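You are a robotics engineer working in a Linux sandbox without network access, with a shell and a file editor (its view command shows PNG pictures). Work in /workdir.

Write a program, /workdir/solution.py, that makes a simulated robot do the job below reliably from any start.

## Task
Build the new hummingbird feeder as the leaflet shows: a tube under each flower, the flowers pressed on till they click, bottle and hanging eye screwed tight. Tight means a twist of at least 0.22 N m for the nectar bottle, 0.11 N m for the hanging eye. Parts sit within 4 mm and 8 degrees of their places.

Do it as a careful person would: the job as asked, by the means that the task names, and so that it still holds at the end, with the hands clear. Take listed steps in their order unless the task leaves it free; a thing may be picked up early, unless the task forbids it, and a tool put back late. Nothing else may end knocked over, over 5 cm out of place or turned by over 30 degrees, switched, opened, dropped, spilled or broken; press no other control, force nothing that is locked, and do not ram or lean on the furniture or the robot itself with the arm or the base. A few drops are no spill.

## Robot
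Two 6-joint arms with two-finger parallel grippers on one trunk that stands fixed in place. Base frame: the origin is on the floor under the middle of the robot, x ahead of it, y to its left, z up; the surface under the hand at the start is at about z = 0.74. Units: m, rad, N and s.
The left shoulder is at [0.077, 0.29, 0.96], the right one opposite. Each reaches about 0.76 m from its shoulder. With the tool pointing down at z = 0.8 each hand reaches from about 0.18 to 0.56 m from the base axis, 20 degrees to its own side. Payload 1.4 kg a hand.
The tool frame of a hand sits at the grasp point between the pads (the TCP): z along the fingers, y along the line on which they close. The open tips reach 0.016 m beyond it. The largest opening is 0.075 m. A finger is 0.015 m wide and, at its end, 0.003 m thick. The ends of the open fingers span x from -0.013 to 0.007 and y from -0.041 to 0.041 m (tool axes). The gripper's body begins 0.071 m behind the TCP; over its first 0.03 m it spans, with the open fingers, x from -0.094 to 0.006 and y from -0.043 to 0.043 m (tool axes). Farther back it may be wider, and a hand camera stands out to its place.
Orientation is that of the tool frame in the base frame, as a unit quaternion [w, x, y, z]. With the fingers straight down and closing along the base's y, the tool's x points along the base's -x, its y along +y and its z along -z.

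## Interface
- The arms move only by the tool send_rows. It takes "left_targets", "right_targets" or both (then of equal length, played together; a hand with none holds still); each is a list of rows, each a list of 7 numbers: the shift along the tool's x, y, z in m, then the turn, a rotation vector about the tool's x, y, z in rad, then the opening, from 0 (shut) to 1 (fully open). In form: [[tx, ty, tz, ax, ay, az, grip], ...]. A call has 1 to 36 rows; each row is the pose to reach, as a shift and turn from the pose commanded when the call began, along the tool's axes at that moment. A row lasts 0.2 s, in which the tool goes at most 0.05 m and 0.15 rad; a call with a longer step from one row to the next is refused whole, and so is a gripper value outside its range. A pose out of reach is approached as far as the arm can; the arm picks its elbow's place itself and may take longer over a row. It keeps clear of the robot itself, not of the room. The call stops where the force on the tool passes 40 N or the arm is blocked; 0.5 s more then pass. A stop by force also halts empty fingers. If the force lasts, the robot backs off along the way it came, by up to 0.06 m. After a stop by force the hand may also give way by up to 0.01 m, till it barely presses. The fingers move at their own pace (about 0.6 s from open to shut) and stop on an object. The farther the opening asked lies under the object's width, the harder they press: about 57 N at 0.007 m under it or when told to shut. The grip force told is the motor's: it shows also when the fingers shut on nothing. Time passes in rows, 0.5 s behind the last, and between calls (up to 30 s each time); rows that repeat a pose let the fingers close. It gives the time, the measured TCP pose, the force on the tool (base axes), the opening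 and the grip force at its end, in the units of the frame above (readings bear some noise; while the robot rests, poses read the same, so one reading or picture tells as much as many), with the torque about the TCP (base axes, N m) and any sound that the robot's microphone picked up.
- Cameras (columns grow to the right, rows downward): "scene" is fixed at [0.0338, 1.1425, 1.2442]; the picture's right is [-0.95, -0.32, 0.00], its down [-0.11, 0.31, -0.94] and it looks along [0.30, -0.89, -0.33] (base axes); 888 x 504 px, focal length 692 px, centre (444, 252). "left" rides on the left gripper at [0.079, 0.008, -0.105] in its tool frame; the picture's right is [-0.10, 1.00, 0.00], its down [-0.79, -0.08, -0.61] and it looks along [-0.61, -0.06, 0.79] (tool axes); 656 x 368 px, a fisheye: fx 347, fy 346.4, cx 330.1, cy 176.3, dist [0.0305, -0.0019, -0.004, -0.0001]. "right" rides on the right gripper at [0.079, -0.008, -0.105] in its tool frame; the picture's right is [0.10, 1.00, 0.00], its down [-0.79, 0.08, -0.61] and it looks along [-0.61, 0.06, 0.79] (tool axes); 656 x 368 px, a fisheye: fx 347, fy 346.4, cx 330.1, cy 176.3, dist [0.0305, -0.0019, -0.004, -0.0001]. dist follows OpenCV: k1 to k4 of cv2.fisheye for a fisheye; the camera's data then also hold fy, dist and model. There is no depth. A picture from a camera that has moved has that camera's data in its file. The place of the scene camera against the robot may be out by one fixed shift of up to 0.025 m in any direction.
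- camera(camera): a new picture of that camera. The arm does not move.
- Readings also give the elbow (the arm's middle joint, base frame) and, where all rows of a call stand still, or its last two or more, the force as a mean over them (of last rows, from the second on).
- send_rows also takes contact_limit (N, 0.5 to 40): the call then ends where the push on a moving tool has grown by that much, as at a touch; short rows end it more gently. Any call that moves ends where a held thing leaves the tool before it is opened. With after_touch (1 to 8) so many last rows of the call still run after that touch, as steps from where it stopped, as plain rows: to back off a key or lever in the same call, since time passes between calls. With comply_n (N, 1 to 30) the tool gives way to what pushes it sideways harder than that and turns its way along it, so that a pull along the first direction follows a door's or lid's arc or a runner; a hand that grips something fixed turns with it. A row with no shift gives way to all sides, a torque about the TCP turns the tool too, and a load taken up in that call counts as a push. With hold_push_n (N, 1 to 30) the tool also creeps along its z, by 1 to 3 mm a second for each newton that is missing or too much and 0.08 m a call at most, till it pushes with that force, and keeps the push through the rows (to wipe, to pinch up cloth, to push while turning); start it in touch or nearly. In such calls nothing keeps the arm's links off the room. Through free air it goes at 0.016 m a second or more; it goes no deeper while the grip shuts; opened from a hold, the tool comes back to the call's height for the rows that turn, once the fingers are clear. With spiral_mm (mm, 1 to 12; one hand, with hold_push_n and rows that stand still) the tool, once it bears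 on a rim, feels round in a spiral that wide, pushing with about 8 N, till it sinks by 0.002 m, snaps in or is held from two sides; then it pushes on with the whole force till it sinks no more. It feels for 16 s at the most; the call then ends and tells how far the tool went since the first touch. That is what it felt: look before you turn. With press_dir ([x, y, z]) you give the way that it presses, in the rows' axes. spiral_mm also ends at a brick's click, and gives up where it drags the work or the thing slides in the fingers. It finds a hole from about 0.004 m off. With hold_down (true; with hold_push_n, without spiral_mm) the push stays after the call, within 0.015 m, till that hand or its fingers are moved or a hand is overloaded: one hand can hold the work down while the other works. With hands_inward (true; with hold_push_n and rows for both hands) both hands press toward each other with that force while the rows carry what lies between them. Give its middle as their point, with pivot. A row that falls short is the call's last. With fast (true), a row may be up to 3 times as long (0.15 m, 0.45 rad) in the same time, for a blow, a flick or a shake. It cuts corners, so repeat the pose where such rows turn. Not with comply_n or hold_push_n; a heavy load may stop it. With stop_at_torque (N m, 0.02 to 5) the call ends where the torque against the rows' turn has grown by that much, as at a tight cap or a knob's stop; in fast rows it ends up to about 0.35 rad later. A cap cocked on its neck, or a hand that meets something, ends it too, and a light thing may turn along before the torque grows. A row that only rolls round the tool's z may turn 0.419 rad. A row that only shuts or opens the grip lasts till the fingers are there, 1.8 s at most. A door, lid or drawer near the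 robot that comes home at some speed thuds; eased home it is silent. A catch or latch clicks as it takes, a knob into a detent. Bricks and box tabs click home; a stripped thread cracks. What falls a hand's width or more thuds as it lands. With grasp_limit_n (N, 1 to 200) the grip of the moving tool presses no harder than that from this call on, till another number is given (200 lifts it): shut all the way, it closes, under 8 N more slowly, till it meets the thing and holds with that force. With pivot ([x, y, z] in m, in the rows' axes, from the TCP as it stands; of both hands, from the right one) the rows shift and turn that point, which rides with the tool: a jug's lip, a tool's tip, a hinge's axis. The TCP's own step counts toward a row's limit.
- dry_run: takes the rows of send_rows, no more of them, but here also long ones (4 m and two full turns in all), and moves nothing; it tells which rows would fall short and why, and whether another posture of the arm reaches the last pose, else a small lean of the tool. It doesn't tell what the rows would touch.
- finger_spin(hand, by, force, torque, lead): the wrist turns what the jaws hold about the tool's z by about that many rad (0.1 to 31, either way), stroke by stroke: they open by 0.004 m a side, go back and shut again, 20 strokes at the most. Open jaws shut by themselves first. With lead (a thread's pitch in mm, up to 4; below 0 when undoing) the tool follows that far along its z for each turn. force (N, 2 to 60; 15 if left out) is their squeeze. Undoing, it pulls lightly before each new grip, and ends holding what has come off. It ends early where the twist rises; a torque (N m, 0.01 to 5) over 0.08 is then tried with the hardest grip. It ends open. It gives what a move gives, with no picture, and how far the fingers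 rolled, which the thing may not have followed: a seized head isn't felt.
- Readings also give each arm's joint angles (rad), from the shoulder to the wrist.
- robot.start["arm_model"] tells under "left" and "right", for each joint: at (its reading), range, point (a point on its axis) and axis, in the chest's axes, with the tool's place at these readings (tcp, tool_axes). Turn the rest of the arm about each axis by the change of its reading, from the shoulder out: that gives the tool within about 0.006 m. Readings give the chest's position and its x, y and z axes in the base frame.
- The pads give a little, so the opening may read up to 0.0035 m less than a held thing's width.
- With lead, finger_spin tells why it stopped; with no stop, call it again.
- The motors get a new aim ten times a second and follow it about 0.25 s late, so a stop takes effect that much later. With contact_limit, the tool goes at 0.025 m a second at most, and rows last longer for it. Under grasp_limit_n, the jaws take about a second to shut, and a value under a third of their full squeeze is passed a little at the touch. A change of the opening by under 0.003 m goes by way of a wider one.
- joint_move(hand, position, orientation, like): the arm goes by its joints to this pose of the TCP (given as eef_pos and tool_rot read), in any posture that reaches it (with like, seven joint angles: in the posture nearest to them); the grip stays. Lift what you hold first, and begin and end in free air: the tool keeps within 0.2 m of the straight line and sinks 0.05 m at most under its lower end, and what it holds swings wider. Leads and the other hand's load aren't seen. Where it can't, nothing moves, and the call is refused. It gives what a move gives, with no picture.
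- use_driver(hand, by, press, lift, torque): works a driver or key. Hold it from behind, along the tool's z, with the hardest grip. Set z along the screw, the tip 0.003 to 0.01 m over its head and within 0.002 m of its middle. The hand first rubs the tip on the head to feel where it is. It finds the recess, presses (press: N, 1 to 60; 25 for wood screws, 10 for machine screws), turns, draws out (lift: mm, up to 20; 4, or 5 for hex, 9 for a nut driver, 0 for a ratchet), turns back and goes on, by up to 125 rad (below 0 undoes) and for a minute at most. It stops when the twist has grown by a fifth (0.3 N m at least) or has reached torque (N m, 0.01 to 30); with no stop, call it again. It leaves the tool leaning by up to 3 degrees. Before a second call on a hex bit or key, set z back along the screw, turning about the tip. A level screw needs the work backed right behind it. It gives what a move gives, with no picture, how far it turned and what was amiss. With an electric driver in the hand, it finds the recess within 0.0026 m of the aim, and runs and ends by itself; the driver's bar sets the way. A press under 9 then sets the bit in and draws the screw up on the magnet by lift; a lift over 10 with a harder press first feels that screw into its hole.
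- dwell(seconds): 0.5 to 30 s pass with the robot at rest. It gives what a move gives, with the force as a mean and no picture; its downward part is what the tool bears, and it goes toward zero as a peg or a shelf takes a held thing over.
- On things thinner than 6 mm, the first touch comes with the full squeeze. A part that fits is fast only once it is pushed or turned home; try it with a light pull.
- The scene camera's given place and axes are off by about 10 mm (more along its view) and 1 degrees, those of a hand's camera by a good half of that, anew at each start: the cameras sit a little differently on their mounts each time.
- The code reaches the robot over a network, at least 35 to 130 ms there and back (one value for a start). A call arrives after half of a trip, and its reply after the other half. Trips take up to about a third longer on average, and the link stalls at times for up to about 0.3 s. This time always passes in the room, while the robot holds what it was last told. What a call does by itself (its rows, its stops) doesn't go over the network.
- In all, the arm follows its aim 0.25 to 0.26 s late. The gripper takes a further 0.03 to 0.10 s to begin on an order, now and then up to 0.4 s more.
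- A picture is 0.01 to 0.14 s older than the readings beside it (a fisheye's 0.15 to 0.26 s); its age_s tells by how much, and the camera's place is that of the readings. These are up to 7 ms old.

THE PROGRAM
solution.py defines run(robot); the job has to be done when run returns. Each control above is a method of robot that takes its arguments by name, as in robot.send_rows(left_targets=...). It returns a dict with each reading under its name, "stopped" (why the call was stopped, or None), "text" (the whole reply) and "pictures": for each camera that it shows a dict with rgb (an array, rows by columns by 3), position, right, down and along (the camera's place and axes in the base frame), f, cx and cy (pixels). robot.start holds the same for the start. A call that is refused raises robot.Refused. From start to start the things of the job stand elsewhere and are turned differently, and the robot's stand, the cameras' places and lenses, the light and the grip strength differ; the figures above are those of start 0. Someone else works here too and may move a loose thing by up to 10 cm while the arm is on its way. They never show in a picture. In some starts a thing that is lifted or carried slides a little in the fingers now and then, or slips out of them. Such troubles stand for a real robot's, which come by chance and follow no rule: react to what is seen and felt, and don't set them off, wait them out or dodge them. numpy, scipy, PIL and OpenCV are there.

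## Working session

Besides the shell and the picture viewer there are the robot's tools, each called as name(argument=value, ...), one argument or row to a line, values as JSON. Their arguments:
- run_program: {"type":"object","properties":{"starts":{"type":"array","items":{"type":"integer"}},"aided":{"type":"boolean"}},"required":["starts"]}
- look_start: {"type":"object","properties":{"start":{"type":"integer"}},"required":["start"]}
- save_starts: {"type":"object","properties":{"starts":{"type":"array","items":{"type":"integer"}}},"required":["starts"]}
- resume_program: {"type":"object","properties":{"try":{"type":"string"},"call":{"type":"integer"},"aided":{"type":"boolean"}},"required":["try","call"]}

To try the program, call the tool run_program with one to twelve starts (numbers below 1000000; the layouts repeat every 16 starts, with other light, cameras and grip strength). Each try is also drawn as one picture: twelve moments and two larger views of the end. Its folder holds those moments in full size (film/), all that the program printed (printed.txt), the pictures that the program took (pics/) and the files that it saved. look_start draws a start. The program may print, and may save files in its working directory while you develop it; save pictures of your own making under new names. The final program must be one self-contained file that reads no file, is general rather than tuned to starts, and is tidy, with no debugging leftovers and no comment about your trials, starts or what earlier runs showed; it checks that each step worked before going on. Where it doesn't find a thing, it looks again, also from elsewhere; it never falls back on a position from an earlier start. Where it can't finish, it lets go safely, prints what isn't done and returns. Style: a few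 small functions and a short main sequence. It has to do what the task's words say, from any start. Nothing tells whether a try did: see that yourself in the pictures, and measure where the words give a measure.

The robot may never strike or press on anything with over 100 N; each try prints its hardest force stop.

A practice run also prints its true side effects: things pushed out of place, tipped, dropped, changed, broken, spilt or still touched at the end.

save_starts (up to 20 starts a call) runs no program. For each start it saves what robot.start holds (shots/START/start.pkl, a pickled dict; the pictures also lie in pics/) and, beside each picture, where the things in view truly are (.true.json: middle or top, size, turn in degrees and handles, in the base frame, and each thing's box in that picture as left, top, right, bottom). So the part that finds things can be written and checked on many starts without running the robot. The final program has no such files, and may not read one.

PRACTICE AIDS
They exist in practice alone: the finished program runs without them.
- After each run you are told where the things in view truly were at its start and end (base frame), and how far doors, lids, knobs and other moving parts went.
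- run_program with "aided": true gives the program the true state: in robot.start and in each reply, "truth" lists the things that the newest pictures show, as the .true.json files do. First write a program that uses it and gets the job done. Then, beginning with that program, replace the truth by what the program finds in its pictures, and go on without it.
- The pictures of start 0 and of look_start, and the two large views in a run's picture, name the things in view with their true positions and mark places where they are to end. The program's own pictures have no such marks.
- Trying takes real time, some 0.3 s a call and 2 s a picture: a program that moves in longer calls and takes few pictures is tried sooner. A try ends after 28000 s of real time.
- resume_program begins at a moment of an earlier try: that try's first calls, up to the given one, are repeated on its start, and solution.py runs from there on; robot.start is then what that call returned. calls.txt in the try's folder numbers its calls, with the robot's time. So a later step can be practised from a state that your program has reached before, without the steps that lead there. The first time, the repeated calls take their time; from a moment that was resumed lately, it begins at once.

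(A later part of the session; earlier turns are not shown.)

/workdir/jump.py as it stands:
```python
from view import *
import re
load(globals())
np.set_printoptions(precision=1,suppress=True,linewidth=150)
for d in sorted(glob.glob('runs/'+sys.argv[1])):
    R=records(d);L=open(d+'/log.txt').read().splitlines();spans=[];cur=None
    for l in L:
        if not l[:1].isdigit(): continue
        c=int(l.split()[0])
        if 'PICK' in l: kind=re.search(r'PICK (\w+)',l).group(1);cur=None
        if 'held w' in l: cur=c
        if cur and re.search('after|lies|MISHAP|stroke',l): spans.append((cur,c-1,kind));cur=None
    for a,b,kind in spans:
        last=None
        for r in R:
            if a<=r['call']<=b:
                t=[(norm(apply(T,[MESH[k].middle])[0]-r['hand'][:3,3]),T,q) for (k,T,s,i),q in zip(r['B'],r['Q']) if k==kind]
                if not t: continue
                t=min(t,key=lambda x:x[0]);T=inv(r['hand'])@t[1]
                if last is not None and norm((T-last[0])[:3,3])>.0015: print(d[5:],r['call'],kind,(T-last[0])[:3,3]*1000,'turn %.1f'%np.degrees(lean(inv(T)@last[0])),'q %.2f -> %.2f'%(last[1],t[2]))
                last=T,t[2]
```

```bash
cd /workdir && cat lib/p7_job.py
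```

```text
# ---------------------------------------------------------------- building

# In the leaflet's order: on what each part sits and where, how deep it goes in,
# how far short of that it may stop in the fingers, and the push (N) that sets it home.
Place = namedtuple('Place', 'host seats depth short push')
PLACES = {
    'cover': Place('basin', [at(z=0.028)], 0.037, 0.003, 3),
    'tube': Place('cover', [T @ at(0.05, 0, -0.017) for T in FIVE], 0.02, 0.012, 1.5),
    'flower': Place('tube', [at(z=0.0235)], 0.0085, 0.003, 8),
    'perch': Place('basin', [T @ at(0.1039, 0, 0.006) for T in FIVE], 0.0145, 0.004, 3),
    'ring': Place('basin', [at(z=0.05)], 0.015, 0.008, 1.5),
    'bottle': Place('basin', [at(z=0.0605)], 0.0045, 0.0022, 3),
    'moat': Place('bottle', [at(z=0.1)], 0.0345, 0.012, 1.5),
    'eye': Place('bottle', [at(z=0.131)], 0.0035, 0.0018, 2),
}
UPPER_PARTS = ('ring', 'bottle', 'moat', 'eye')
# The twist (N m) to be read at the wrist, with a margin for the joints' friction.
TWISTS = {'bottle': 0.5, 'eye': 0.34}
# By how much a held part shows too far along the tool's x.
SIGHT_ERRORS = {'cover': 0.0007, 'flower': 0.001, 'perch': -0.0007}
# Where a seat is tried, one after the other, about the place where it shows: along the tool's x and y.
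TRIES = np.array([(0, 0), (0, 0), (-1.3, 0), (1.3, 0), (-2.6, 0), (2.6, 0), (0, 0.9), (0, -0.9), (-4, 0), (4, 0)]) * MM
Seat = namedtuple('Seat', 'host T')

# Poses of the right hand from which the table is looked over: x, y, z, turn and tilt.
PARK = (0.27, -0.48, 0.97, 0.9, 0)
VIEWS = [(0.30, -0.18, 0.96, 1.0, 0), (0.42, -0.14, 0.97, 0.3, 0.2), (0.36, -0.24, 0.96, -1.2, 0), (0.43, -0.36, 0.97, 0, 0.2)]
NARROW = 0.008
WORKPLACE = np.array([0.35, 0.0])


def view_pose(side, x, y, z, yaw, tilt):
    sign = 1 if side == 'right' else -1
    return at(x, y * sign, z) @ turn(z=yaw * sign) @ turn(y=-tilt) @ DOWN


def seat_pose(seat, height=0.0):
    return upright(seat.host.pose() @ seat.T @ at(z=height))


def seat_goals(kind, seats):
    return Goals(np.array([seat_pose(seat) for seat in seats]), 0, PLACES[kind].depth)


def offset(body, seat):
    return (body.pose() - seat_pose(seat))[:3, 3]


def sits(body, seat, above=0.0035):
    x, y, z = offset(body, seat)
    return np.hypot(x, y) < 0.004 and -0.01 < z < above and lean(body.pose()) < 0.13


def required(plan, kind):
    if not plan:
        raise Hopeless(f'no hand can get at the {kind}')
    return plan


class Builder:
    def __init__(self, robot):
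        self.robot, self.world = robot, World(robot.start)
        self.arms = {side: Arm(robot, self.world, side) for side in SHOULDER}
        self.busy, self.last_place = self.arms['right'], WORKPLACE
        self.plan, self.deliveries, self.earlier_clicks = None, 0, 0

    @property
    def basin(self):
        return self.world.things('basin')[0]

    @property
    def holder(self):
        return next((arm for arm in self.arms.values() if arm.load), None)

    @property
    def clicks(self):
        """How many flowers have been heard to click on and not to pop off again."""
        return sum(arm.clicks for arm in self.arms.values())

    def loose(self, *kinds):
        return [body for body in self.world.things(*kinds) if not body.parent]

    def fitted(self, *kinds):
        return [body for body in self.world.things(*kinds) if isinstance(body.parent, Body)]

    def missing(self, kind):
        return KINDS[kind].count - sum(body.fast for body in self.fitted(kind))

    def open_seats(self, kind, yaws=(0,)):
        """The seats in which no part of the kind is fast yet, each turned by the yaws."""
        host, done = PLACES[kind].host, [body for body in self.fitted(kind) if body.fast]
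        seats = [Seat(body, T @ turn(z=yaw)) for body in ([self.basin] if host == 'basin' else self.fitted(host))
                 for T in PLACES[kind].seats for yaw in yaws]
        return [seat for seat in seats if all(norm(offset(body, seat)[:2]) > 0.02 for body in done)]

    def choices(self, kind):
        """The open seats in every turn that the part may have there."""
        seats = self.open_seats(kind, np.arange(0, 6.28, KINDS[kind].period if kind in ('cover', 'perch') else pi / 12))
        if not seats:
            raise Hopeless(f'there is no seat for a {kind}')
        return seats

    # ------------------------------------------------------------ looking

    def park(self, arm):
        T = view_pose(arm.side, *PARK)
        if norm((arm.hand.T - T)[:3, 3]) > 0.04:
            arm.travel(T)

    def use(self, side):
        """The arm of that side, with the other one out of its way."""
        for arm in self.arms.values():
            if arm.side != side:
                self.park(arm)
        if self.busy.side != side:
            self.busy = self.arms[side]
            self.busy.rest()
        return self.busy

    def survey(self):
        """Look over the table; the arms' offsets are found from its large things first, then everything is."""
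        large = ('basin', 'cover', 'ring')
        shots = [(side, arm.hand.q, arm.hand.width, Picture(self.robot.start['pictures'][side]['rgb']))
                 for side, arm in self.arms.items()]
        for side, _, _, picture in shots * 2:
            self.world.observe(self.world.hands[side], picture, large)
        for side, view in [('right', PARK), *product(['left'], VIEWS + [PARK]), *product(['right'], VIEWS[::-1])]:
            arm = self.arms[side]
            with suppress(Mishap):
                arm.travel(view_pose(side, *view), NARROW)
            shots.append((side, arm.hand.q, arm.hand.width, arm.look(large)))
        self.world.start_over()
        for side, q, width, picture in shots:
            self.world.hands[side].moved(q, width)
            self.world.observe(self.world.hands[side], picture, KINDS)
        self.find('basin')
        self.basin.fast = True

    def views_of(self, xy):
        """Bring the nearer hand, or else the free one, to one view of a place after another."""
        side, other = ('left', 'right') if xy[1] > 0 else ('right', 'left')
        if self.arms[side].load:
            side, xy = other, np.clip(xy, [0, -0.18], [1, 0.18])
        arm, bearing = self.use(side), np.arctan2(*(xy - SHOULDER[side][:2])[::-1])
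        for yaw in (0, 1.1, -1.1):
            q = raised(arm.hand, at(*xy, 0.85) @ turn(z=bearing + yaw) @ at(x=-0.07) @ DOWN, 0.94)
            if slack(q) > 0.03 and clearance(arm.hand, arm.hand.true_pose(q), NARROW, obstacles(self.world)) > 0.012:
                with suppress(Mishap):
                    arm.travel(arm.hand.true_pose(q), NARROW)
                yield arm

    def find(self, kind):
        """Make sure that a loose thing of the kind is known: look near the last place of work, then all over."""
        places = np.array([self.last_place, *product((0.27, 0.45, 0.62), (-0.48, -0.16, 0.16, 0.48))])
        views = (arm for xy in sorted(places, key=lambda xy: norm(xy - self.last_place)) for arm in self.views_of(xy))
        while not self.loose(kind):
            arm = next(views, None)
            if not arm:
                raise Hopeless(f'no {kind} is to be seen')
            arm.look(KINDS)

    def account(self):
        """Look for the things that have stopped showing where they were, since they may stand in the hands' way."""
        for body in self.world.vanished[:]:
            note('ACCOUNT', body.kind, body.T[:2, 3], self.world.lacks(body.kind))
            views = self.views_of(body.T[:2, 3])
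            while self.world.lacks(body.kind) and (arm := next(views, None)):
                arm.look(KINDS)
        self.world.vanished.clear()

    def inspect(self, kind):
        """Look where something went wrong, until the basin and all parts of the kind have shown again."""
        for arm in self.views_of(self.last_place if self.basin.credit else self.basin.T[:2, 3]):
            picture = arm.look()
            if self.basin_missed() or any(body.missed and body.fast for body in self.fitted(kind)):
                self.world.relocate(picture, arm.hand, self.basin)
            for seat in self.open_seats(kind):
                self.world.probe(picture, arm.hand, kind, self.basin, seat_pose(seat))
            self.world.observe(arm.hand, picture, KINDS)
            if not self.in_doubt(kind):
                return
        for body in self.fitted(kind):
            if self.basin.credit and not body.credit and not (body.fast and kind == 'flower'):
                self.world.forget(body)

    def in_doubt(self, kind):
        return self.world.lacks(kind) or not all(body.credit for body in [self.basin, *self.fitted(kind)])

    def basin_missed(self):
        bodies = [self.basin, *self.fitted('cover', 'bottle')]
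        return any(body.missed for body in bodies) and not any(body.seen for body in bodies)

    def confirm(self, arm, body):
        """Look, and insist that the picture does not tell against the thing being where it is thought to be."""
        picture = arm.look()
        if arm.load and arm.load.missed and self.world.refit(picture, arm.hand, arm.load) > 0.25:
            raise Mishap(f'the {arm.load.kind} has swung in the fingers')
        self.world.reconsider(picture, arm.hand, body)
        if body is not arm.load and (self.basin_missed() if body.kind == 'basin' else body.missed or not body.credit):
            body.credit = 0
            if not body.parent and not body.fast:
                self.world.forget(body)
                self.world.observe(arm.hand, picture, KINDS)
            raise Mishap(f'the {body.kind} does not show where it was')

    # ------------------------------------------------------------ taking and leaving

    def grasp(self, arm, plan, distances):
        """From nearby, steer the open fingers round the part by sight and shut them on it."""
        body, hold = plan.body, inv(plan.body.pose()) @ plan.grasp.T
        for distance in distances:
            self.confirm(arm, body)
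            tolerance = 0.004 if distance else 0.0016
            arm.settle(backed_off(body.pose() @ hold, distance), PADS, tolerance, tolerance)
        if norm(arm.error(body.pose() @ hold, PADS)[0]) > 0.005 - plan.grasp.short / 6:
            raise Mishap(f'the fingers did not get round the {body.kind}')
        arm.grip(plan.grasp.width + 0.005)
        for _ in range(2):
            if arm.opening or arm.hand.width > plan.grasp.width + 0.003:
                arm.grip(0, GENTLE if plan.grasp.short else FIRM)
        note('  width', arm.hand.width)
        if not -0.0045 < arm.hand.width - plan.grasp.width < 0.003:
            raise Mishap(f'the fingers missed the {body.kind}')
        body.put(arm.hand, inv(arm.hand.T) @ body.pose(), IN_HAND, 0.4, PADS)
        self.plan, self.deliveries, self.earlier_clicks = plan, 0, self.clicks

    def reach(self, plan):
        arm, self.last_place = self.use(plan.side), plan.grasp.T[:2, 3]
        arm.travel(backed_off(plan.grasp.T, 0.045), plan.opening)
        self.grasp(arm, plan, (0.02, 0.001, 0))
        return arm

    def pick(self, plan):
        arm = self.reach(plan)
        arm.rise({'basin': 0.04, 'perch': 0.025}.get(plan.body.kind, 0.02))
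        self.confirm(arm, plan.body)

    def release(self, arm, seat=None):
        """Stop pushing, open the fingers and draw them back."""
        body = arm.load
        arm.follow([arm.hand.q], hold=0)
        T = body.pose()
        if seat:
            T = at(*seat_pose(seat, offset(body, seat)[2] * (body.kind in TWISTS))[:3, 3]) @ turn(z=heading(T))
            body.put(self.basin, inv(self.basin.pose()) @ T, SEATED, 0.3)
        elif lean(T) < 0.3:
            body.put(None, resting(body.kind, turn(z=heading(T)), T[:2, 3]), STANDING)
        else:
            body.put(None, T, FALLEN)
        arm.grip(max(arm.hand.width, 0.028) + 0.019 if body.kind in TWISTS else arm.hand.width + 0.011)
        arm.move(backed_off(arm.hand.T, 0.025), 0.006)

    def set_down(self, arm, T):
        body, self.last_place = arm.load, T[:2, 3]
        arm.travel(at(z=0.04 if body is self.basin else 0.016) @ T @ inv(body.T))
        self.confirm(arm, body)
        arm.settle(at(z=0.004) @ T @ inv(body.T), PADS, 0.004, 0.003)
        arm.move(at(z=(T - body.pose())[2, 3] - 0.001) @ arm.hand.T, 0.002, push=0.7)
        self.release(arm)
        self.confirm(arm, body)

    def put_away(self, arm):
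        """Leave the load on the table: where it was meant to go, or else anywhere near."""
        stops = table_stops(self.world, arm.load, (arm.hand.T[:2, 3] + MIDDLE[arm.side][:2]) / 2)
        for goals in [self.plan.goals, stops] if self.plan.goals and not self.plan.goals.depth else [stops]:
            goal = easiest_goal(self.world, arm.hand, arm.load, goals)
            if goal is not None:
                return self.set_down(arm, goals.poses[goal])
        T = resting(arm.load.kind, pose(R=arm.load.pose()[:3, :3]), stops.poses[0, :2, 3])
        return self.set_down(arm, T)

    def withdraw(self):
        """After a mishap: remember the pose, feel whether the load is still held, and draw the hand back."""
        arm, body = self.busy, self.busy.load
        arm.hand.setbacks.append(arm.hand.T)
        if body:
            arm.grip(0)
            if arm.hand.width < 0.6 * self.plan.grasp.width:
                self.last_place = arm.hand.T[:2, 3]
                self.lose(body)
            elif self.caught(arm):
                body.fast |= self.clicked(arm)
                self.release(arm, Seat(self.basin, inv(self.basin.pose()) @ body.pose()))
        if not arm.load and not arm.opening:
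            arm.grip(arm.hand.width + 0.012)
        if arm.hand.T[2, 3] < (1.02 if arm.load else 0.93):
            arm.rise(0.04)

    def caught(self, arm):
        """Whether lifting the load might lift the feeder with it."""
        body = arm.load
        threaded = body.kind in TWISTS and any(sits(body, seat) for seat in self.open_seats(body.kind))
        return threaded or self.clicked(arm) or (body.fast and body is not self.basin)

    def lose(self, body):
        if body.kind == 'basin':
            body.put(None, resting('basin', turn(z=heading(body.pose())), body.pose()[:2, 3]), STANDING)
            body.credit = 0
        else:
            self.world.forget(body)

    # ------------------------------------------------------------ fitting

    def peek(self, arm, T):
        """Check on the basin from one side of a pose in which the load will hide it."""
        dots = obstacles(self.world)
        poses = [at(z=height) @ T @ at(y=y) for height, y in product((0.01, 0.04, 0.07), (-0.1, 0.1))]
        costs = [strain(arm.hand, T) + crowding(clearance(arm.hand, T, arm.hand.width, dots, arm.load) - 0.01)
                 + norm((T - arm.hand.T)[:3, 3]) for T in poses]
        if min(costs) < np.inf:
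            arm.travel(poses[np.argmin(costs)])
            self.confirm(arm, self.basin)

    def aim(self, arm, seat, height, tolerance):
        """Hold the load's lower end at a height over its seat, going by what the camera shows of both."""
        body = arm.load
        for _ in range(3):
            self.confirm(arm, self.basin)
            target = seat_pose(seat, height) @ inv(body.T)
            shift, spin = arm.error(target, body.T[:3, 3])
            if norm(shift[:2]) < 1.3 * tolerance and abs(shift[2]) < 0.0015 + tolerance and norm(spin) < 0.05:
                break
            if norm(shift[:2]) > 0.012:
                arm.travel(at(z=0.008) @ target)
            else:
                arm.settle(target, body.T[:3, 3], tolerance, 0.001 + tolerance)
        if norm(arm.error(target, body.T[:3, 3])[0]) > 0.0045 + tolerance:
            raise Mishap(f'the {body.kind} did not get over its seat')

    def lower(self, arm, seat):
        """Lower the load, gently at first, and tell whether it went into the seat."""
        body, place = arm.load, PLACES[arm.load.kind]
        if self.clicked(arm):
            return True
        entry = min(max(place.depth - 0.006, 0), offset(body, seat)[2])
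        for height, short, push, step in ((entry, min(place.short, 0.003), 1.5, 0.002), (0, place.short, place.push, 0.004)):
            arm.move(seat_pose(seat, min(height, offset(body, seat)[2] - 0.001)) @ inv(body.T), step, push=push)
            note('  down', height, offset(body, seat))
            if offset(body, seat)[2] > height + short or self.clicked(arm):
                return self.clicked(arm)
        for push in (12, 18, 25) if body.kind == 'flower' else ():
            if not self.clicked(arm):
                arm.move(at(z=-0.002) @ arm.hand.T, push=push)
        return body.kind != 'flower' or self.clicked(arm)

    def clicked(self, arm):
        self.earlier_clicks = min(self.earlier_clicks, self.clicks)
        return arm.load.kind == 'flower' and self.clicks > self.earlier_clicks

    def insert(self, arm, seat):
        """Set the load into its seat; where it stays on the rim, learn from that, lift it and try a little to one side."""
        body, depth = arm.load, PLACES[arm.load.kind].depth
        if (sits(body, seat, depth) and self.lower(arm, seat)) or body.fast:
            return
        if body.kind == 'cover':
            self.peek(arm, seat_pose(seat, depth + 0.016) @ inv(body.T))
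        arm.travel(seat_pose(seat, depth + 0.016) @ inv(body.T))
        self.aim(arm, seat, depth + 0.007, 0.004)
        drifts = [np.zeros(2)]
        for shift in TRIES + [SIGHT_ERRORS.get(body.kind, 0), 0]:
            shift = arm.hand.T[:2, :2] @ shift - np.mean(drifts, 0)
            aside = Seat(seat.host, at(*shift @ seat.host.pose()[:2, :2]) @ seat.T)
            self.aim(arm, aside, depth + 0.003, 0.0007)
            note('  aimed', offset(body, aside), wrap(heading(body.pose()) - heading(seat_pose(seat))), lean(body.pose()), 'q%.2f' % body.quality)
            if self.lower(arm, aside):
                return
            self.confirm(arm, self.basin)
            if abs(offset(body, seat)[2] - depth) < 0.004:
                self.world.touch(body, seat.host, offset(body, seat)[2] - depth)
            drifts.append(np.clip(offset(body, aside)[:2], -0.003, 0.003))
            note('  touched', offset(body, seat), (offset(body, seat) * [1, 1, 0]) @ arm.hand.T[:3, :2])
            arm.move(at(z=depth + 0.004 - offset(body, seat)[2]) @ arm.hand.T, 0.004)
        self.basin.credit = 0
        raise Mishap(f'the {body.kind} did not go in')

    def fit(self, arm, seat):
        body, self.last_place = arm.load, self.basin.T[:2, 3]
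        self.insert(arm, seat)
        body.fast = body.kind not in TWISTS or self.screw(arm)
        self.leave(arm, seat)

    def leave(self, arm, seat):
        """Let go of a part on its seat, and see that it stays there."""
        body = arm.load
        self.release(arm, seat)
        self.confirm(arm, body)
        note('  after', offset(body, seat), lean(body.pose()), 'q%.2f' % body.quality, body.seen)
        body.fast &= sits(body, seat) or body.kind == 'flower'

    def screw(self, arm):
        """Turn the held part by one stroke; once it resists, go on in small steps. Tells whether it is tight."""
        axis, twist, readings = arm.load.pose()[:3, 3], TWISTS[arm.load.kind], [0]
        reply = arm.turn(axis, sweep(arm.hand, axis, arm.hand.T), push=4, stop_at_torque=0.4 * twist)
        note('  stroke', reply[arm.side + '_ft_torque'][2], arm.load.pose()[:3, 3])
        for _ in range(12 if reply['stopped'] else 0):
            readings.append(arm.turn(axis, 0.02, push=10, twist=twist)[arm.side + '_ft_torque'][2])
            note('  tighten', readings[-1], heading(arm.hand.T @ DOWN), arm.load.pose()[:3, 3])
            if np.mean(readings[-2:]) >= twist:
                return True
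        return False

    # ------------------------------------------------------------ choosing the next step

    def plan_basin(self, points, sides, limit):
        """A move of the basin that brings some of its points within easy reach of those arms, if they are not and there is room."""
        def distance(T):
            return min(norm((apply(T @ inv(self.basin.T), points) - SHOULDER[side])[:, :2], axis=1).mean() for side in sides)

        if distance(self.basin.T) < limit:
            return None
        stops = [resting('basin', turn(z=heading(self.basin.T) + yaw), xy)
                 for xy in free_spots(self.world, self.basin, WORKPLACE, 2) for yaw in ALL_ROUND[::2] if abs(xy[1]) < 0.17]
        stops = np.array([T for T in stops if distance(T) < distance(self.basin.T) - 0.05])
        goals = Goals(stops, np.array([15 * distance(T) for T in stops]), 0)
        return plan_transfer(self.world, self.basin, self.basin.T, goals, obstacles(self.world, self.basin))

    def plan_workplace(self, limit):
        """A move that brings a far basin within easy reach of both arms, or makes room for it there."""
        basin, distance = self.basin, shoulder_distance(self.basin.T[:2, 3])
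        plan = self.plan_basin([basin.T[:3, 3]], SHOULDER, limit)
        for xy in free_spots(self.world, basin, WORKPLACE, 1, self.loose(*UPPER_PARTS)) if distance > limit and not plan else ():
            if abs(xy[1]) < 0.17 and shoulder_distance(xy) < distance - 0.06:
                return self.plan_clearing([basin], UPPER_PARTS, 0.055, np.r_[xy - basin.T[:2, 3], 0])
        return plan

    def plan_clearing(self, bodies, kinds, gap, shift=0):
        """A move that takes a loose part of those kinds, which is nearer than the gap to one of the bodies, well away from it."""
        def distance(other, T):
            return min((load_gap(T, other.mesh, body.dots() + shift) for body in bodies if body is not other), default=1)

        for other in sorted(self.loose(*kinds), key=lambda other: distance(other, other.T)):
            if distance(other, other.T) < gap:
                aside = np.array([0.05, 0.3 * np.sign(other.T[1, 3])]) * (other is not self.basin)
                poses, costs, _ = table_stops(self.world, other, WORKPLACE + aside)
                costs += [3 * (1 - T[2, 2]) if distance(other, T) > gap + 0.01 else np.inf for T in poses]
                plan = plan_transfer(self.world, other, other.T, Goals(poses, costs, 0), obstacles(self.world, other))
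                if plan:
                    return plan
        return None

    def plan_fetch(self, bodies, goals):
        """The easiest move that brings one of the loose parts to a seat, or to a stop on its way there."""
        plan = cheapest(plan_transfer(self.world, body, body.pose(), goals, obstacles(self.world, body)) for body in bodies)
        if not plan or plan.cost > 2.2:
            plan = cheapest([plan, *[plan_relay(self.world, body, goals) for body in ([plan.body] if plan else bodies)]])
        return plan

    def plans(self, kind):
        """Moves that would help, the most urgent first; fallen parts go before the others, while there is a choice of seats."""
        goals, parts = seat_goals(kind, self.choices(kind)), self.loose(kind)
        fallen = [body for body in parts if lean(body.T) > 0.5]
        yield self.plan_clearing(parts, ['bottle'], 0.002)
        if not self.fitted(kind, 'ring'):
            yield self.plan_workplace(0.5 if self.fitted('cover') else 0.45)
        yield self.plan_fetch(fallen, goals)
        yield self.plan_clearing(fallen, PLACES, 0.015)
        plan = self.plan_fetch([body for body in parts if body not in fallen], goals)
        if (not plan or plan.cost > 2.5) and not self.fitted('ring') and any(within_grasp(self.world, body) for body in parts):
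            yield self.plan_clearing([self.basin], ['bottle'], 0.02)
            yield self.plan_basin(goals.poses[:, :3, 3], [plan.side] if plan else SHOULDER, 0.55 if plan else 0.4)
        yield plan
        yield self.plan_clearing(parts, HOLDS, 0.025)

    def fetch(self, kind):
        """Pick up what has to be moved next; if nothing can be, look more closely, then allow the fingers to brush past things."""
        self.account()
        self.find(kind)
        views = self.views_of(self.loose(kind)[0].T[:2, 3])
        for self.world.leeway in (0, 0, 0.004, 0.007):
            plan = next(filter(None, self.plans(kind)), None)
            if plan:
                return self.pick(plan)
            note('REVIEW', kind)
            for arm in views:
                arm.look(KINDS)
            self.find(kind)
        raise Hopeless(f'no hand can get at the {kind}')

    def deliver(self, arm):
        """Take the load to the easiest seat, unless it is bound for the table or has not gone in with this hold."""
        self.deliveries += 1
        if arm.load.kind in PLACES and self.deliveries <= 3 and (not self.plan.goals or self.plan.goals.depth):
            seats = self.choices(arm.load.kind)
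            goal = easiest_goal(self.world, arm.hand, arm.load, seat_goals(arm.load.kind, seats))
            if goal is not None:
                return self.fit(arm, seats[goal])
        return self.put_away(arm)

    def go_on(self, body):
        """Take hold of a part that is on its seat but not yet home, and screw or press it on."""
        seat = min(self.choices(body.kind), key=lambda seat: norm((seat_pose(seat) - body.pose()) * [1, 1, 1, 100]))
        return self.screw_on(body, seat) if body.kind in TWISTS else self.press_on(body, seat)

    def press_on(self, body, seat):
        plan = plan_transfer(self.world, body, body.pose(), seat_goals(body.kind, [seat]), obstacles(self.world, body) - [0, 0, 0.004])
        self.fit(self.reach(required(plan, body.kind)), seat)

    def screw_on(self, body, seat):
        plan = required(plan_stroke(self.world, body), body.kind)
        arm, start = self.use(plan.side), backed_off(plan.grasp.T, 0.02)
        if norm((arm.hand.T - start)[:3, 3]) < 0.025 and arm.opening > plan.opening - 0.004:
            arm.swing(start)
        else:
            arm.travel(backed_off(start, 0.025), plan.opening)
        self.grasp(arm, plan, (0.001, 0))
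        body.fast = self.screw(arm)
        self.leave(arm, seat)

    def advance(self, kind):
        begun = [body for body in self.fitted(kind) if not body.fast]
        if self.holder:
            self.deliver(self.use(self.holder.side))
        elif begun:
            self.go_on(begun[0])
        else:
            self.fetch(kind)

    def complete(self, kind):
        """Fit all parts of one kind, recovering from mishaps."""
        troubled = False
        for _ in range(2 * KINDS[kind].count + 24 + 50 * (kind in TWISTS)):
            try:
                if troubled:
                    self.withdraw()
                    if self.in_doubt(kind):
                        self.inspect(kind)
                    troubled = False
                if not self.missing(kind):
                    return
                checkpoint(self, kind)
                self.advance(kind)
            except Mishap as mishap:
                note('MISHAP', mishap)
                troubled = True
        raise Hopeless(f'the {kind} failed too often')

    def secure_flowers(self):
        """If a flower has popped off its catch, press on one after the other until it clicks again."""
        flowers = sorted(self.fitted('flower'), key=lambda body: -body.T[2, 3])
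        for body in flowers * 2:
            try:
                if self.clicks < len(flowers):
                    self.press_on(body, Seat(self.basin, body.T))
            except (Mishap, Hopeless):
                with suppress(Mishap):
                    self.withdraw()

    def stand_clear(self):
        """Put down what is still held, and take both hands away."""
        for arm in [self.busy, *self.arms.values()] * 2:
            with suppress(Mishap, Hopeless):
                if arm.load:
                    self.put_away(arm)
                self.park(arm)


def run(robot):
    builder = Builder(robot)
    try:
        builder.survey()
        checkpoint(builder, 'survey')
        for kind in PLACES:
            builder.complete(kind)
            builder.secure_flowers()
    except (Hopeless, Mishap) as reason:
        print(f'Cannot go on: {reason}.')
    finally:
        builder.stand_clear()
    left = [f'{builder.missing(kind)} x {kind}' for kind in PLACES if builder.missing(kind)]
    left += ['a flower has not clicked'] * (builder.clicks < len(builder.fitted('flower')))
    print(f'Not done: {", ".join(left)}.' if left else 'The feeder is built.')
```

```bash
cd /workdir && cat lib/p4_world.py
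```

```text
# ---------------------------------------------------------------- what is where

# How many there are, the turn after which one looks the same (0: any), the tilts at which it can rest,
# and the patches by which it is spotted: colours, height on its axis and size in mm.
Kind = namedtuple('Kind', 'count period tilts patches')
KINDS = {
    'basin': Kind(1, 2 * pi / 5, (0,), [((WHITE,), 22, 150)]),
    'cover': Kind(1, 2 * pi / 5, (0,), [((RED,), 5, 115)]),
    'bottle': Kind(1, 0, (0, pi / 2, 1.2, 0.85), [((GLASS,), 60, 60), ((RED,), 99, 26), ((RED,), 6, 22)]),
    'moat': Kind(1, 0, (0, pi, 1.41), [((BLUE, NAVY), 13, 47)]),
    'ring': Kind(1, 0, (0,), [((BLACK,), 3, 26)]),
    'perch': Kind(5, pi, (0, 1.54), [((GREEN,), 33, 25)]),
    'rack': Kind(2, pi, (0,), [((WOOD, GREEN), 12, 110)]),
    'board': Kind(1, pi, (0,), [((WOOD,), 6, 95)]),
    'flower': Kind(5, 2 * pi / 5, (0, pi, 1.3, pi / 2), [((YELLOW,), 12, 26)]),
    'eye': Kind(1, pi, (0, 1.72), [((BRASS, YELLOW), 20, 20)]),
    'tube': Kind(5, 0, (0, 1.43, pi), [((WHITE,), 19, 16)]),
}
WOODEN = ('rack', 'board')
# How well a new thing must fit, if not as usual: scratches look much like a tube, and the bottle is pale.
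LEAST_MERIT = {'tube': 0.59, 'bottle': 0.52}
CELL, MAP_CORNER, MAP_CELLS = 0.005, np.array([0.1, -0.8]), (170, 320)
MAP_POINTS = np.dstack([np.indices(MAP_CELLS).transpose(1, 2, 0) * CELL + MAP_CORNER, np.full(MAP_CELLS, TABLE_Z)])

# Spreads of a pose: shifts in mm, then turns in mrad.
STANDING, FALLEN = (3, 3, 0.1, 3, 3, 50), (3, 3, 2, 90, 90, 70)
IN_HAND, SEATED = (2, 2, 2, 40, 60, 40), (1.5, 1.5, 2, 20, 20, 30)
OFFSETS, PLAY = np.array([12, 15, 22, 40, 30, 45]) * MM, np.array([4, 3, 3, 5, 6, 6]) * MM
# In the middle of its workspace the tool's position reads about right, whatever the joints' offsets.
Q_MIDDLE = np.array([0, 0.3, 1.8, 1.05, 0, 0])
MIDDLE = {side: forward(side, Q_MIDDLE)[:3, 3] for side in SHOULDER}


def adjoint(origin, R=np.eye(3)):
    """Takes a shift and a turn about the origin, in the axes R, to a twist about the base's origin."""
    return np.block([[R, skew(origin) @ R], [0 * R, R]])


def spread(sigmas, pivot=(0, 0, 0)):
    root = adjoint(pivot) * np.array(sigmas) * MM
    return root @ root.T


def twisted(T, twist):
    return pose(T[:3, 3] + twist[:3] + np.cross(twist[3:], T[:3, 3]), rot(twist[3:]) @ T[:3, :3])


def tipped(kind, tilt, yaw):
    """The turn of a part that has tipped over toward a heading; a flower then lies on two petals and the eye flat."""
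    return turn(z=yaw) @ turn(y=tilt) @ turn(z={'flower': pi / 5, 'eye': pi / 2}.get(kind, 0))


def resting(kind, R, xy, floor=TABLE_Z):
    """The pose of a part that is turned by R and rests with its middle over xy."""
    return at(*(xy - R[:2, :3] @ MESH[kind].middle), floor - apply(R, MESH[kind].corners)[:, 2].min()) @ R


class Body:
    """A rigid thing whose pose on its parent (the table, a hand or the basin) is estimated."""

    def __init__(self, world, kind, parent, T, sigmas, doubt=1.0):
        self.world, self.kind, self.mesh = world, kind, MESH.get(kind)
        self.cells = world.enrol(self, 6)
        self.seen, self.missed, self.fast = False, False, False
        self.quality, self.merit, self.credit = 0.0, 0.0, 0
        self.put(parent, T, sigmas, doubt)

    def put(self, parent, T, sigmas, doubt=1.0, pivot=None):
        """Set the pose anew; sigmas tell how far a nudge may move it, doubt how much of that it is off now."""
        self.parent, self.T = parent, T.copy()
        middle = T[:3, :3] @ self.mesh.middle if self.mesh else np.zeros(3)
        self.nudge = spread(sigmas, middle if pivot is None else pivot - T[:3, 3])
        if self.kind in KINDS and not KINDS[self.kind].period:
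            spin = np.r_[0, 0, 0, T[:3, 2]]
            across = np.eye(6) - np.outer(spin, spin)
            self.nudge = across @ self.nudge @ across
            x, y, z = T[1, :3] * np.copysign(1, T[1, 1]) if parent else np.cross([0, 0, 1], T[:3, 2]) @ T[:3, :3]
            self.T = T @ turn(z=np.arctan2(-x, y + abs(z)))
        self.world.P[self.cells] = self.world.P[:, self.cells] = 0
        self.loosen(doubt)

    def loosen(self, share):
        self.world.P[np.ix_(self.cells, self.cells)] += self.nudge * share ** 2

    def pose(self):
        return self.parent.pose() @ self.T if self.parent else self.T.copy()

    def middle(self):
        return apply(self.pose(), [self.mesh.middle])[0]

    def dots(self):
        return apply(self.pose(), self.mesh.dots)

    def motion(self):
        """The body's twist for each error in the estimate."""
        A = self.parent.motion() if self.parent else np.zeros((6, len(self.world.P)))
        A[:, self.cells] = adjoint(self.pose()[:3, 3], self.pose()[:3, :3] @ self.T[:3, :3].T)
        return A

    def correct(self, change):
        self.T = pose(self.T[:3, 3] + change[:3], rot(change[3:]) @ self.T[:3, :3])


class Hand:
    """Where a tool truly is: the joint readings plus their estimated offsets and play."""

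    def __init__(self, world, side, q, offsets, mount):
        self.world, self.side, self.q = world, side, q
        self.cells, self.error = world.enrol(self, 15), np.r_[offsets, np.zeros(9)]
        world.P[self.cells, self.cells] = np.r_[OFFSETS, PLAY, [0.003] * 3] ** 2
        self.camera = Body(world, 'camera', self, mount, (6, 4, 6, 8, 8, 8))
        self.parts = [Body(world, kind, self, np.eye(4), np.zeros(6)) for kind in ('finger', 'thumb', 'palm')]
        self.setbacks = []
        self.moved(q, FULL_OPENING)

    def read(self, reply):
        self.moved(read_joints(reply, self.side), reply[self.side + '_width'])

    def moved(self, q, width):
        travel, play, P = abs(q - self.q), self.cells[6:12], self.world.P
        kept = np.exp(-travel * [12, 1, 1, 6, 12, 12] - 0.3 * travel.sum() - 0.01)
        P[play] *= kept[:, None]
        P[:, play] *= kept
        P[play, play] += (1 - kept ** 2) * PLAY ** 2
        self.q, self.width = q, width
        self.correct(np.r_[np.zeros(6), self.error[6:12] * (kept - 1), np.zeros(3)])
        for finger, sign in zip(self.parts, (1, -1)):
            finger.put(self, at(y=sign * self.width / 2), (0.3, 1.5, 0.3, 10, 2, 2), 0.3)

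    def pose(self):
        return self.T

    def true_pose(self, q):
        return at(*self.shift) @ forward(self.side, q + self.error[:6] + self.error[6:12])

    def joints_for(self, T):
        return inverse(self.side, at(*-self.shift) @ T) - self.error[:6] - self.error[6:12]

    def motion(self):
        J, A = jacobian(self.side, self.q + self.error[:6], -self.shift), np.zeros((6, len(self.world.P)))
        A[:, self.cells] = np.c_[J, J, np.eye(6, 3)]
        A[:3, self.cells[:6]] -= jacobian(self.side, Q_MIDDLE + self.error[:6], MIDDLE[self.side] - self.shift)[:3]
        return A

    def correct(self, change):
        self.error += change
        self.shift = self.error[12:] + MIDDLE[self.side] - forward(self.side, Q_MIDDLE + self.error[:6])[:3, 3]
        self.T = self.true_pose(self.q)


class World:
    """One Kalman filter over both arms' errors and every thing's pose, fed by outlines in the pictures."""

    def __init__(self, start):
        self.reset([(side, read_joints(start, side), np.zeros(6), MOUNT[side]) for side in SHOULDER])

    def start_over(self):
        """Forget everything, but begin from what has been learnt of the arms."""
        self.reset([(side, hand.q, hand.error[:6], hand.camera.T) for side, hand in self.hands.items()])

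    def reset(self, hands):
        self.P, self.members, self.bare = np.zeros((280, 280)), [], np.zeros(MAP_CELLS, np.uint8)
        self.leeway, self.vanished = 0.0, []
        self.hands = {hand[0]: Hand(self, *hand) for hand in hands}

    def enrol(self, member, size):
        cells = np.setdiff1d(np.arange(len(self.P)), [cell for other in self.members for cell in other.cells])[:size]
        self.members.append(member)
        return cells

    def forget(self, body):
        self.members = [member for member in self.members if member is not body]

    def things(self, *kinds):
        return [body for body in self.members if isinstance(body, Body) and body.kind in (kinds or KINDS)]

    def observe(self, hand, picture, search=()):
        """Correct the estimate by a picture; also look in it for missing things of the kinds in search."""
        self.track(picture, hand, hand.parts[:2])
        for body in self.things():
            body.seen = body.missed = False
        self.track(picture, hand, [body for body in self.in_view(hand) if body.kind in KINDS])
        for body in self.things():
            if not body.parent and not self.vacant(body.kind, body.T, body):
                self.forget(body)
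        if search:
            for body in self.things(*search):
                self.reconsider(picture, hand, body)
            for kind in search:
                self.discover(picture, hand, kind)
            self.map_table(picture, hand)

    def in_view(self, hand):
        view, shown = inv(hand.camera.pose()), []
        for body in self.things():
            if in_frame(project(apply(view @ body.pose(), body.mesh.corners))).any():
                shown.append(body)
        return shown + hand.parts

    def scene(self, hand, bodies):
        view = inv(hand.camera.pose())
        return [(body.mesh, view @ body.pose()) for body in bodies]

    def scene_without(self, hand, bodies):
        """All that may hide the bodies from the hand's camera or show behind them."""
        others = [body for body in self.in_view(hand) if body not in bodies]
        return self.scene(hand, others) + [(MESH['plate'], inv(hand.camera.pose()))]

    def track(self, picture, hand, bodies):
        if not bodies:
            return
        found = zip(bodies, contours(self.scene(hand, bodies), self.scene_without(hand, bodies)))
        for body, contour in sorted(found, key=lambda pair: -len(pair[1].points) * pair[0].mesh.radius):
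            if len(contour.points) >= 12:
                self.follow(picture, hand, body, contour)

    def follow(self, picture, hand, body, contour):
        """Fit one body; if it clearly lies farther off than the estimate allows, it has been nudged."""
        A = body.motion() - hand.camera.motion()
        expected, own = A @ self.P @ A.T, A[:, body.cells]
        match = picture.match(contour, body.pose(), hand.camera.pose(), expected + own @ body.nudge @ own.T)
        nudged = np.linalg.solve(np.eye(6) + match.weight @ expected, match.weight @ match.twist) @ match.twist > 25
        if nudged and body.parent is hand:
            still = picture.match(contour, body.pose(), hand.camera.pose(), expected)
            note('  nudged', body.kind, match.quality, still.quality)
            if still.quality > match.quality - 0.09:
                match, nudged = still, False
        body.quality, body.seen = match.quality, match.quality > (0.58 if nudged else 0.43 if body.credit else 0.52)
        body.missed = not body.seen and len(contour.points) >= 30
        if body.seen:
            body.loosen(1.0 if nudged else 0.04)
            if not body.credit and not body.parent:
                free = body.cells[[0, 1, 2, 5]]
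                self.P[free, free] += [0.1, 0.1, 1e-4 * (body.kind in ('bottle', 'eye')), 0.1 * (body.nudge[5, 5] > 1e-4)]
            body.credit = min(body.credit + (len(contour.points) >= 20), 2) or 1
            body.merit = max(body.merit, match.strict_quality * telling(contour))
            self.absorb(A, match.weight, match.pull)
        elif body.kind in KINDS:
            points = apply(inv(hand.camera.pose()) @ body.pose(), contour.points)
            gone = picture.belief(project(points) - 2 * contour.normals, contour.outside, contour.inside).mean() > 0.3
            distance = norm(points, axis=1).min()
            if distance > 0.08 and (body.credit < 2 or (gone and distance < 0.33 + 2 * body.mesh.radius)):
                body.credit = max(body.credit - 1, 0)
            if not body.credit and not body.parent and not body.fast:
                self.forget(body)
                if body.merit > 0.7:
                    self.vanished.append(body)
        return match

    def absorb(self, A, weight, pull):
        PA = self.P @ A.T
        gain = PA @ inv(np.eye(len(A)) + weight @ A @ PA)
        self.P -= gain @ weight @ PA.T
        self.P = (self.P + self.P.T) / 2
        for member in self.members:
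            member.correct(gain[member.cells] @ pull)

    def touch(self, body, host, gap):
        """Correct the estimate by a contact that was felt where it had a gap under the body's foot."""
        A = inv(adjoint(body.pose()[:3, 3]))[2:3] @ (body.motion() - host.motion())
        weight = np.array([[0.0006 ** -2]])
        self.absorb(A, weight, -gap * weight[0])

    def riders(self, parent):
        return [body for body in self.things() if body.parent is parent]

    def blobs(self, picture, hand, kind):
        """Viewing rays to the kind's patches that no known thing explains, each with the patch's height."""
        camera, unexplained = hand.camera.pose(), np.ones(SIZE[::-1], np.uint8)
        for body in self.in_view(hand):
            for _, rings in PIECES[body.kind] if (body.kind in WOODEN) == (kind in WOODEN) else ():
                pixels = project(apply(inv(camera) @ body.pose(), rings.reshape(-1, 3) * MM))
                hull = cv2.convexHull(pixels.round().astype(np.int32))
                cv2.polylines(cv2.fillConvexPoly(unexplained, hull, 0), [hull], True, 0, 3)
        for colours, height, size in KINDS[kind].patches:
            tried = []
            for odds in (0.3, 3):
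                mask = cv2.morphologyEx(picture.mask(colours, odds) & unexplained, cv2.MORPH_OPEN, np.ones((2, 2)))
                _, _, stats, centres = cv2.connectedComponentsWithStats(cv2.morphologyEx(mask, cv2.MORPH_CLOSE, np.ones((3, 3))))
                for area, ray in zip(stats[1:, 4], pixel_rays(centres[1:]) @ camera[:3, :3].T):
                    distance = (TABLE_Z + min(height, 50) * MM - camera[2, 3]) / min(ray[2], -1e-3)
                    x, y, _ = camera[:3, 3] + ray * distance
                    fits = 0.55 < np.sqrt(area) * distance / FOCAL[0] / (size * MM) < 1.6
                    if fits and area > 50 and 0.13 < x < 0.85 and abs(y) < 0.75 and all(norm(ray - r) > 0.01 for r in tried):
                        tried.append(ray)
                        yield ray, height * MM

    def floor_under(self, kind, tilt, xy):
        if kind == 'perch' and tilt < 0.1:
            return TABLE_Z + 0.004
        for other in self.things('cover') + self.things('basin', *WOODEN) if MESH[kind].radius < 0.04 else ():
            top, (x, y, _) = other.mesh.corners.max(0), apply(inv(other.pose()), [[*xy, TABLE_Z]])[0]
            if other.kind in WOODEN and abs(x) < top[0] and abs(y) < top[1]:
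                return TABLE_Z + top[2]
            if other.kind not in WOODEN and np.hypot(x, y) < 0.075:
                return other.pose()[2, 3] + 0.004
        return TABLE_Z

    def rest_on_ray(self, kind, R, eye, ray, height, high):
        """The pose, turned by R, that has the point at this height of its axis on the ray and rests on what is under it.

        Where it could be both on the feeder and behind it, high tells which.
        """
        floor, T = TABLE_Z + 0.032 * high, resting(kind, R, 0, 0)
        point = apply(T, [[0, 0, height]])[0]
        for _ in range(2):
            xy = (eye + ray * (floor + point[2] - eye[2]) / ray[2] - point)[:2]
            floor = self.floor_under(kind, lean(T), xy)
        return at(*xy, floor) @ T

    def guesses(self, picture, camera, kind, tilt, ray, height):
        period = KINDS[kind].period if tilt in (0, pi) else 2 * pi
        yaws = np.arange(0, period - 0.01, pi / 10) if period else [0]
        poses = np.unique([self.rest_on_ray(kind, tipped(kind, tilt, yaw), camera[:3, 3], ray, height, high)
                           for yaw, high in product(yaws, {False, any(body.fast for body in self.things('cover'))})], axis=0)
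        likeness = picture.likeness(MESH[kind], inv(camera) @ poses)
        return [poses[k] for k in np.argsort(-likeness)[:4] if likeness[k] > 0.3]

    def best_fit(self, picture, hand, mesh, poses, sigmas, gone=()):
        """Fit rough guesses to the picture, keep refining the best, and give its quality and pose."""
        ground = [body for body in self.things('board', 'cover') if norm(body.middle() - poses[0][:3, 3]) < body.mesh.radius]
        camera, others = hand.camera.pose(), self.scene(hand, ground * bool(mesh.radius < 0.04))
        A = inv(adjoint(poses[0][:3, 3])) @ hand.camera.motion()
        sigmas = np.hypot(sigmas, np.sqrt(np.diag(A @ self.P @ A.T)) / MM)
        for scale, keep in ((1.0, 3), (0.5, 1), (0.25, 1)):
            fits = []
            for T in poses:
                contour, = contours([(mesh, inv(camera) @ T)], others)
                if telling(contour):
                    middle = apply(T, [mesh.middle])[0]
                    doubt = spread([3 + 200 * mesh.radius] * 2 + [1, *sigmas[3:5], 200], middle)
                    doubt[:3, :3] += np.outer(*[unit(middle - camera[:3, 3]) * sigmas[2] * MM] * 2)
                    match = picture.match(contour, T, camera, doubt * scale ** 2)
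                    fits.append((match.strict_quality, twisted(T, match.twist)))
            fits = sorted(fits, key=lambda fit: -fit[0])[:keep]
            if not fits or fits[0][0] < 0.25:
                return 0, None
            poses, others = [T for _, T in fits], self.scene_without(hand, gone)
        return fits[0]

    def discover(self, picture, hand, kind):
        """Admit things of a kind that are missing, or that show better than one which has never shown well."""
        def wanted():
            return sum(body.merit > 0.75 or body.fast or bool(body.parent) for body in self.things(kind)) < KINDS[kind].count

        for ray, height in self.blobs(picture, hand, kind) if wanted() else ():
            T, tilt = self.identify(picture, hand, kind, ray, height, LEAST_MERIT.get(kind, 0.55)) if wanted() else (None, 0)
            if T is not None:
                self.admit(picture, hand, kind, T, tilt)
            if len(self.things(kind)) > KINDS[kind].count:
                self.forget(min(self.things(kind), key=lambda body: body.merit + body.fast + bool(body.parent)))

    def identify(self, picture, hand, kind, ray, height, least, gone=()):
        """The best resting pose of a kind on a ray and its tilt, if it fits that well; from afar, standing is given more credit."""
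        best, camera = (least, None, 0), hand.camera.pose()
        for tilt in KINDS[kind].tilts:
            poses = self.guesses(picture, camera, kind, tilt, ray, height) if best[0] < 0.85 else []
            if poses:
                quality, T = self.best_fit(picture, hand, MESH[kind], poses, FALLEN if tilt % pi else STANDING, gone)
                handicap = max(0.08, 0.008 * norm((poses[0] - camera)[:3, 3]) / MESH[kind].radius) * bool(tilt)
                best = max(best, (quality - handicap, T, tilt), key=lambda fit: fit[0])
        return best[1:]

    def reconsider(self, picture, hand, body):
        """From some sides a fallen part looks like a standing one: replace it if it fits better the other way."""
        if body.seen and not body.parent and len(KINDS[body.kind].tilts) > 1 and body.quality < 0.7 + 0.2 * (lean(body.T) > 0.5):
            ray = body.middle() - hand.camera.pose()[:3, 3]
            T, tilt = self.identify(picture, hand, body.kind, ray, body.mesh.middle[2], body.quality, [body])
            if T is not None and abs(tilt - lean(body.T)) > 0.5:
                body.credit = 0
                self.forget(body)
                self.admit(picture, hand, body.kind, T, tilt)

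    def relocate(self, picture, hand, basin):
        """Look for a basin that may have been moved or turned, with all that it carries, around where it was."""
        parts, view = [basin] + self.riders(basin), inv(hand.camera.pose())
        layout = [(body.kind, inv(basin.T) @ body.pose()) for body in parts]

        def likeliest(T, steps, yaws, layout, bonus=0):
            poses = np.array([at(x, y) @ T @ turn(z=yaw) for x, y, yaw in product(steps, steps, yaws)])
            return poses[np.argmax(sum(picture.likeness(MESH[kind], view @ poses @ own) for kind, own in layout) + bonus)]

        T = likeliest(basin.T, np.linspace(-0.12, 0.12, 25), [0], [part for part in layout if part[0] == 'cover'] or layout)
        T = likeliest(T, np.linspace(-0.016, 0.016, 9), np.linspace(-0.6, 0.6, 13), layout)
        whole = Mesh([(colours, apply(own, rings * MM) / MM) for kind, own in layout for colours, rings in PIECES[kind]])
        quality, T = self.best_fit(picture, hand, whole, [T @ turn(z=yaw) for yaw in (0, -0.4, 0.4)], STANDING, parts)
        if quality > 0.4:
            T = at(*T[:2, 3], TABLE_Z) @ turn(z=heading(basin.T) + wrap(heading(T) - heading(basin.T), 2 * pi / 5))
            basin.put(None, T, STANDING)
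            basin.credit = 0
            self.track(picture, hand, [basin])
            basin.T = likeliest(basin.T, [0], np.arange(5) * 2 * pi / 5, layout, 0.25 * np.eye(5)[0])
            self.track(picture, hand, parts)
        note('  relocated', quality, basin.T[:2, 3], '%.0f' % np.degrees(heading(basin.T)))

    def refit(self, picture, hand, body):
        """Look for a held part that has slid or swung in the fingers, and tell by what angle it has."""
        poses = [at(z=-slide) @ hand.T @ at(*PADS) @ turn(y=angle) @ at(*-PADS) @ body.T
                 for slide, angle in product(np.arange(7) * 0.004, np.linspace(-1.2, 1.2, 9))]
        quality, T = self.best_fit(picture, hand, body.mesh, poses, FALLEN, [body])
        before = body.T
        if quality > max(0.45, body.quality + 0.25):
            body.put(hand, inv(hand.T) @ T, IN_HAND, 1.0, PADS)
            self.track(picture, hand, [body])
            note('  REFIT', body.kind, quality, lean(inv(before) @ body.T))
        return lean(inv(before) @ body.T)

    def probe(self, picture, hand, kind, parent, T):
        """Admit a missing part if the picture clearly shows one at this pose."""
        if self.lacks(kind) and self.vacant(kind, T):
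            body = Body(self, kind, parent, inv(parent.pose()) @ T, SEATED)
            self.track(picture, hand, [body])
            if body.quality < 0.7:
                self.forget(body)

    def vacant(self, kind, T, claimant=None):
        """Whether no other thing of the kind, which has shown as well as the claimant, is known to be there."""
        rivals = [body for body in self.things(kind) if not claimant or (body is not claimant and body.merit >= claimant.merit)]
        return all(norm(body.middle() - apply(T, [body.mesh.middle])) > 0.011 for body in rivals)

    def lacks(self, kind):
        return len(self.things(kind)) < KINDS[kind].count

    def admit(self, picture, hand, kind, T, tilt):
        middle, eye = apply(T, [MESH[kind].middle])[0], hand.camera.pose()[:3, 3]
        R = pose(R=T[:3, :3]) if tilt % pi else turn(z=heading(T @ turn(y=-tilt))) @ turn(y=tilt)
        high = apply(T, MESH[kind].corners)[:, 2].min() > TABLE_Z + 0.025
        T = self.rest_on_ray(kind, R, eye, middle - eye, MESH[kind].middle[2], high)
        if self.vacant(kind, T):
            self.track(picture, hand, [Body(self, kind, None, T, FALLEN if tilt % pi else STANDING)])

    def map_table(self, picture, hand):
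        """Mark the places where the bare table shows."""
        pixels = project(apply(inv(hand.camera.pose()), MAP_POINTS)).astype('f')
        table = cv2.erode(picture.mask([TABLE], 1), np.ones((3, 3)))
        self.bare |= cv2.morphologyEx(cv2.remap(table, pixels, None, cv2.INTER_NEAREST), cv2.MORPH_OPEN, np.ones((3, 3)))
```

```bash
cd /workdir && grep nudged runs/038*/log.txt; python jump.py "038_*" | cut -c1-200 | head -40; cat rp.py; cat mv.py
```

```text
runs/038_start102/log.txt:523 t770   nudged basin 706.6 179.2
runs/038_start104/log.txt:204 t323   nudged tube 451.3 227.2
runs/038_start105/log.txt:463 t700   nudged tube 560.5 722.9
runs/038_start105/log.txt:464 t700   nudged tube 537.4 711.5
runs/038_start106/log.txt:1056 t1665   nudged moat 691.0 131.0
runs/038_start108/log.txt:217 t333   nudged tube 530.6 584.2
runs/038_start108/log.txt:226 t343   nudged tube 578.7 701.2
runs/038_start108/log.txt:234 t355   nudged tube 515.8 628.4
runs/038_start111/log.txt:82 t134   nudged basin 772.7 225.3
runs/038_start111/log.txt:525 t783   nudged basin 785.0 275.6
runs/038_start111/log.txt:827 t1276   nudged eye 776.7 575.4
runs/038_start123/log.txt:45 t82   nudged cover 734.3 594.8
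runs/038_start123/log.txt:191 t316   nudged tube 361.2 402.6
runs/038_start123/log.txt:549 t849   nudged perch 930.0 872.5
runs/038_start131/log.txt:256 t384   nudged basin 757.6 161.5
runs/038_start132/log.txt:182 t297   nudged basin 768.8 281.2
038_start102 523 basin [-4.2  0.2  0.5] turn 4.2 q 0.74 -> 0.71
038_start104 675 flower [ 0.8  1.9 -0.6] turn 0.8 q 0.81 -> 0.85
038_start105 140 tube [-9.1 -1.2  6.1] turn 10.0 q 0.42 -> 0.51
038_start106 1056 moat [-5.7 -0.4  2.6] turn 8.2 q 0.79 -> 0.69
038_start109 506 perch [ 2.3 -0.1 -1.1] turn 3.4 q 0.81 -> 0.95
038_start111 82 basin [-4.4  0.2  2.1] turn 4.9 q 0.78 -> 0.77
038_start111 525 basin [-2.4 -0.4  0.1] turn 2.6 q 0.84 -> 0.78
038_start111 827 eye [-2.4 -0.2  1.1] turn 4.3 q 0.78 -> 0.78
038_start123 98 tube [-7.1  2.4 14.6] turn 4.5 q 0.43 -> 0.91
038_start131 256 basin [-4.3 -0.1  1.1] turn 4.5 q 0.75 -> 0.76
038_start132 182 basin [-2.3 -0.4  0.3] turn 2.0 q 0.74 -> 0.77
# replay: rp.py DIR:call ...  (from last state before call, through call+8)
from view import *
load(globals());exec(open('lib/dbg.py').read());G.log=sys.stdout
np.set_printoptions(precision=1,suppress=True,linewidth=150)
for a in sys.argv[1:]:
    d,c=a.split(':');c=int(c);R=records('runs/'+d)
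    s=max(x for x in (int(os.path.basename(f)[6:10]) for f in glob.glob(f'runs/{d}/state*')) if x<c)
    b=restore(d+'/state_%04d*'%s);w=b.world;L=b.holder and b.holder.load;out=[]
    if not L: print(a,'no load');continue
    T0=L.T
    for r in R:
        if s<r['call']<=c+6 and r['w']<b.plan.grasp.width+.003:
            G.calls=r['call'];h=w.hands[r['side']];h.moved(r['q'],r['w']);w.observe(h,Picture(cv2.imread(r['file'])[:,:,::-1]))
            out.append('%d: %.1f q%.2f'%(r['call'],(L.T-T0)[0,3]*1000,L.quality))
    print(a,L.kind,' '.join(out))
# mv.py cols scale [box] -- 45:87 45:r346 ...   (run prefix via RUN env, default 018)
from view import *
a=sys.argv;k=a.index('--');box=list(map(int,a[3:k])) or (0,0,656,330);ims=[];lab=[];C={}
for x in a[k+1:]:
    s,x=x.split(':');raw=x[0]=='r';x=x.lstrip('r')
    d=sorted(glob.glob('runs/%s_start%s'%(os.environ.get('RUN','018'),s)))[0]
    if d not in C: C[d]=records(d)
    R=C[d]
    sel=[r for r in R if int(x.split('-')[0])<=r['call']<=int(x.split('-')[1])] if '-' in x else [min(R,key=lambda r:abs(r['call']-int(x)))]
    ims+=[draw(r,float(a[2]),box,raw) for r in sel];lab+=['%s:%d%s'%(s,r['call'],r['side'][0]) for r in sel]
mont(ims,int(a[1]),'v/m.png',1,lab)
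```

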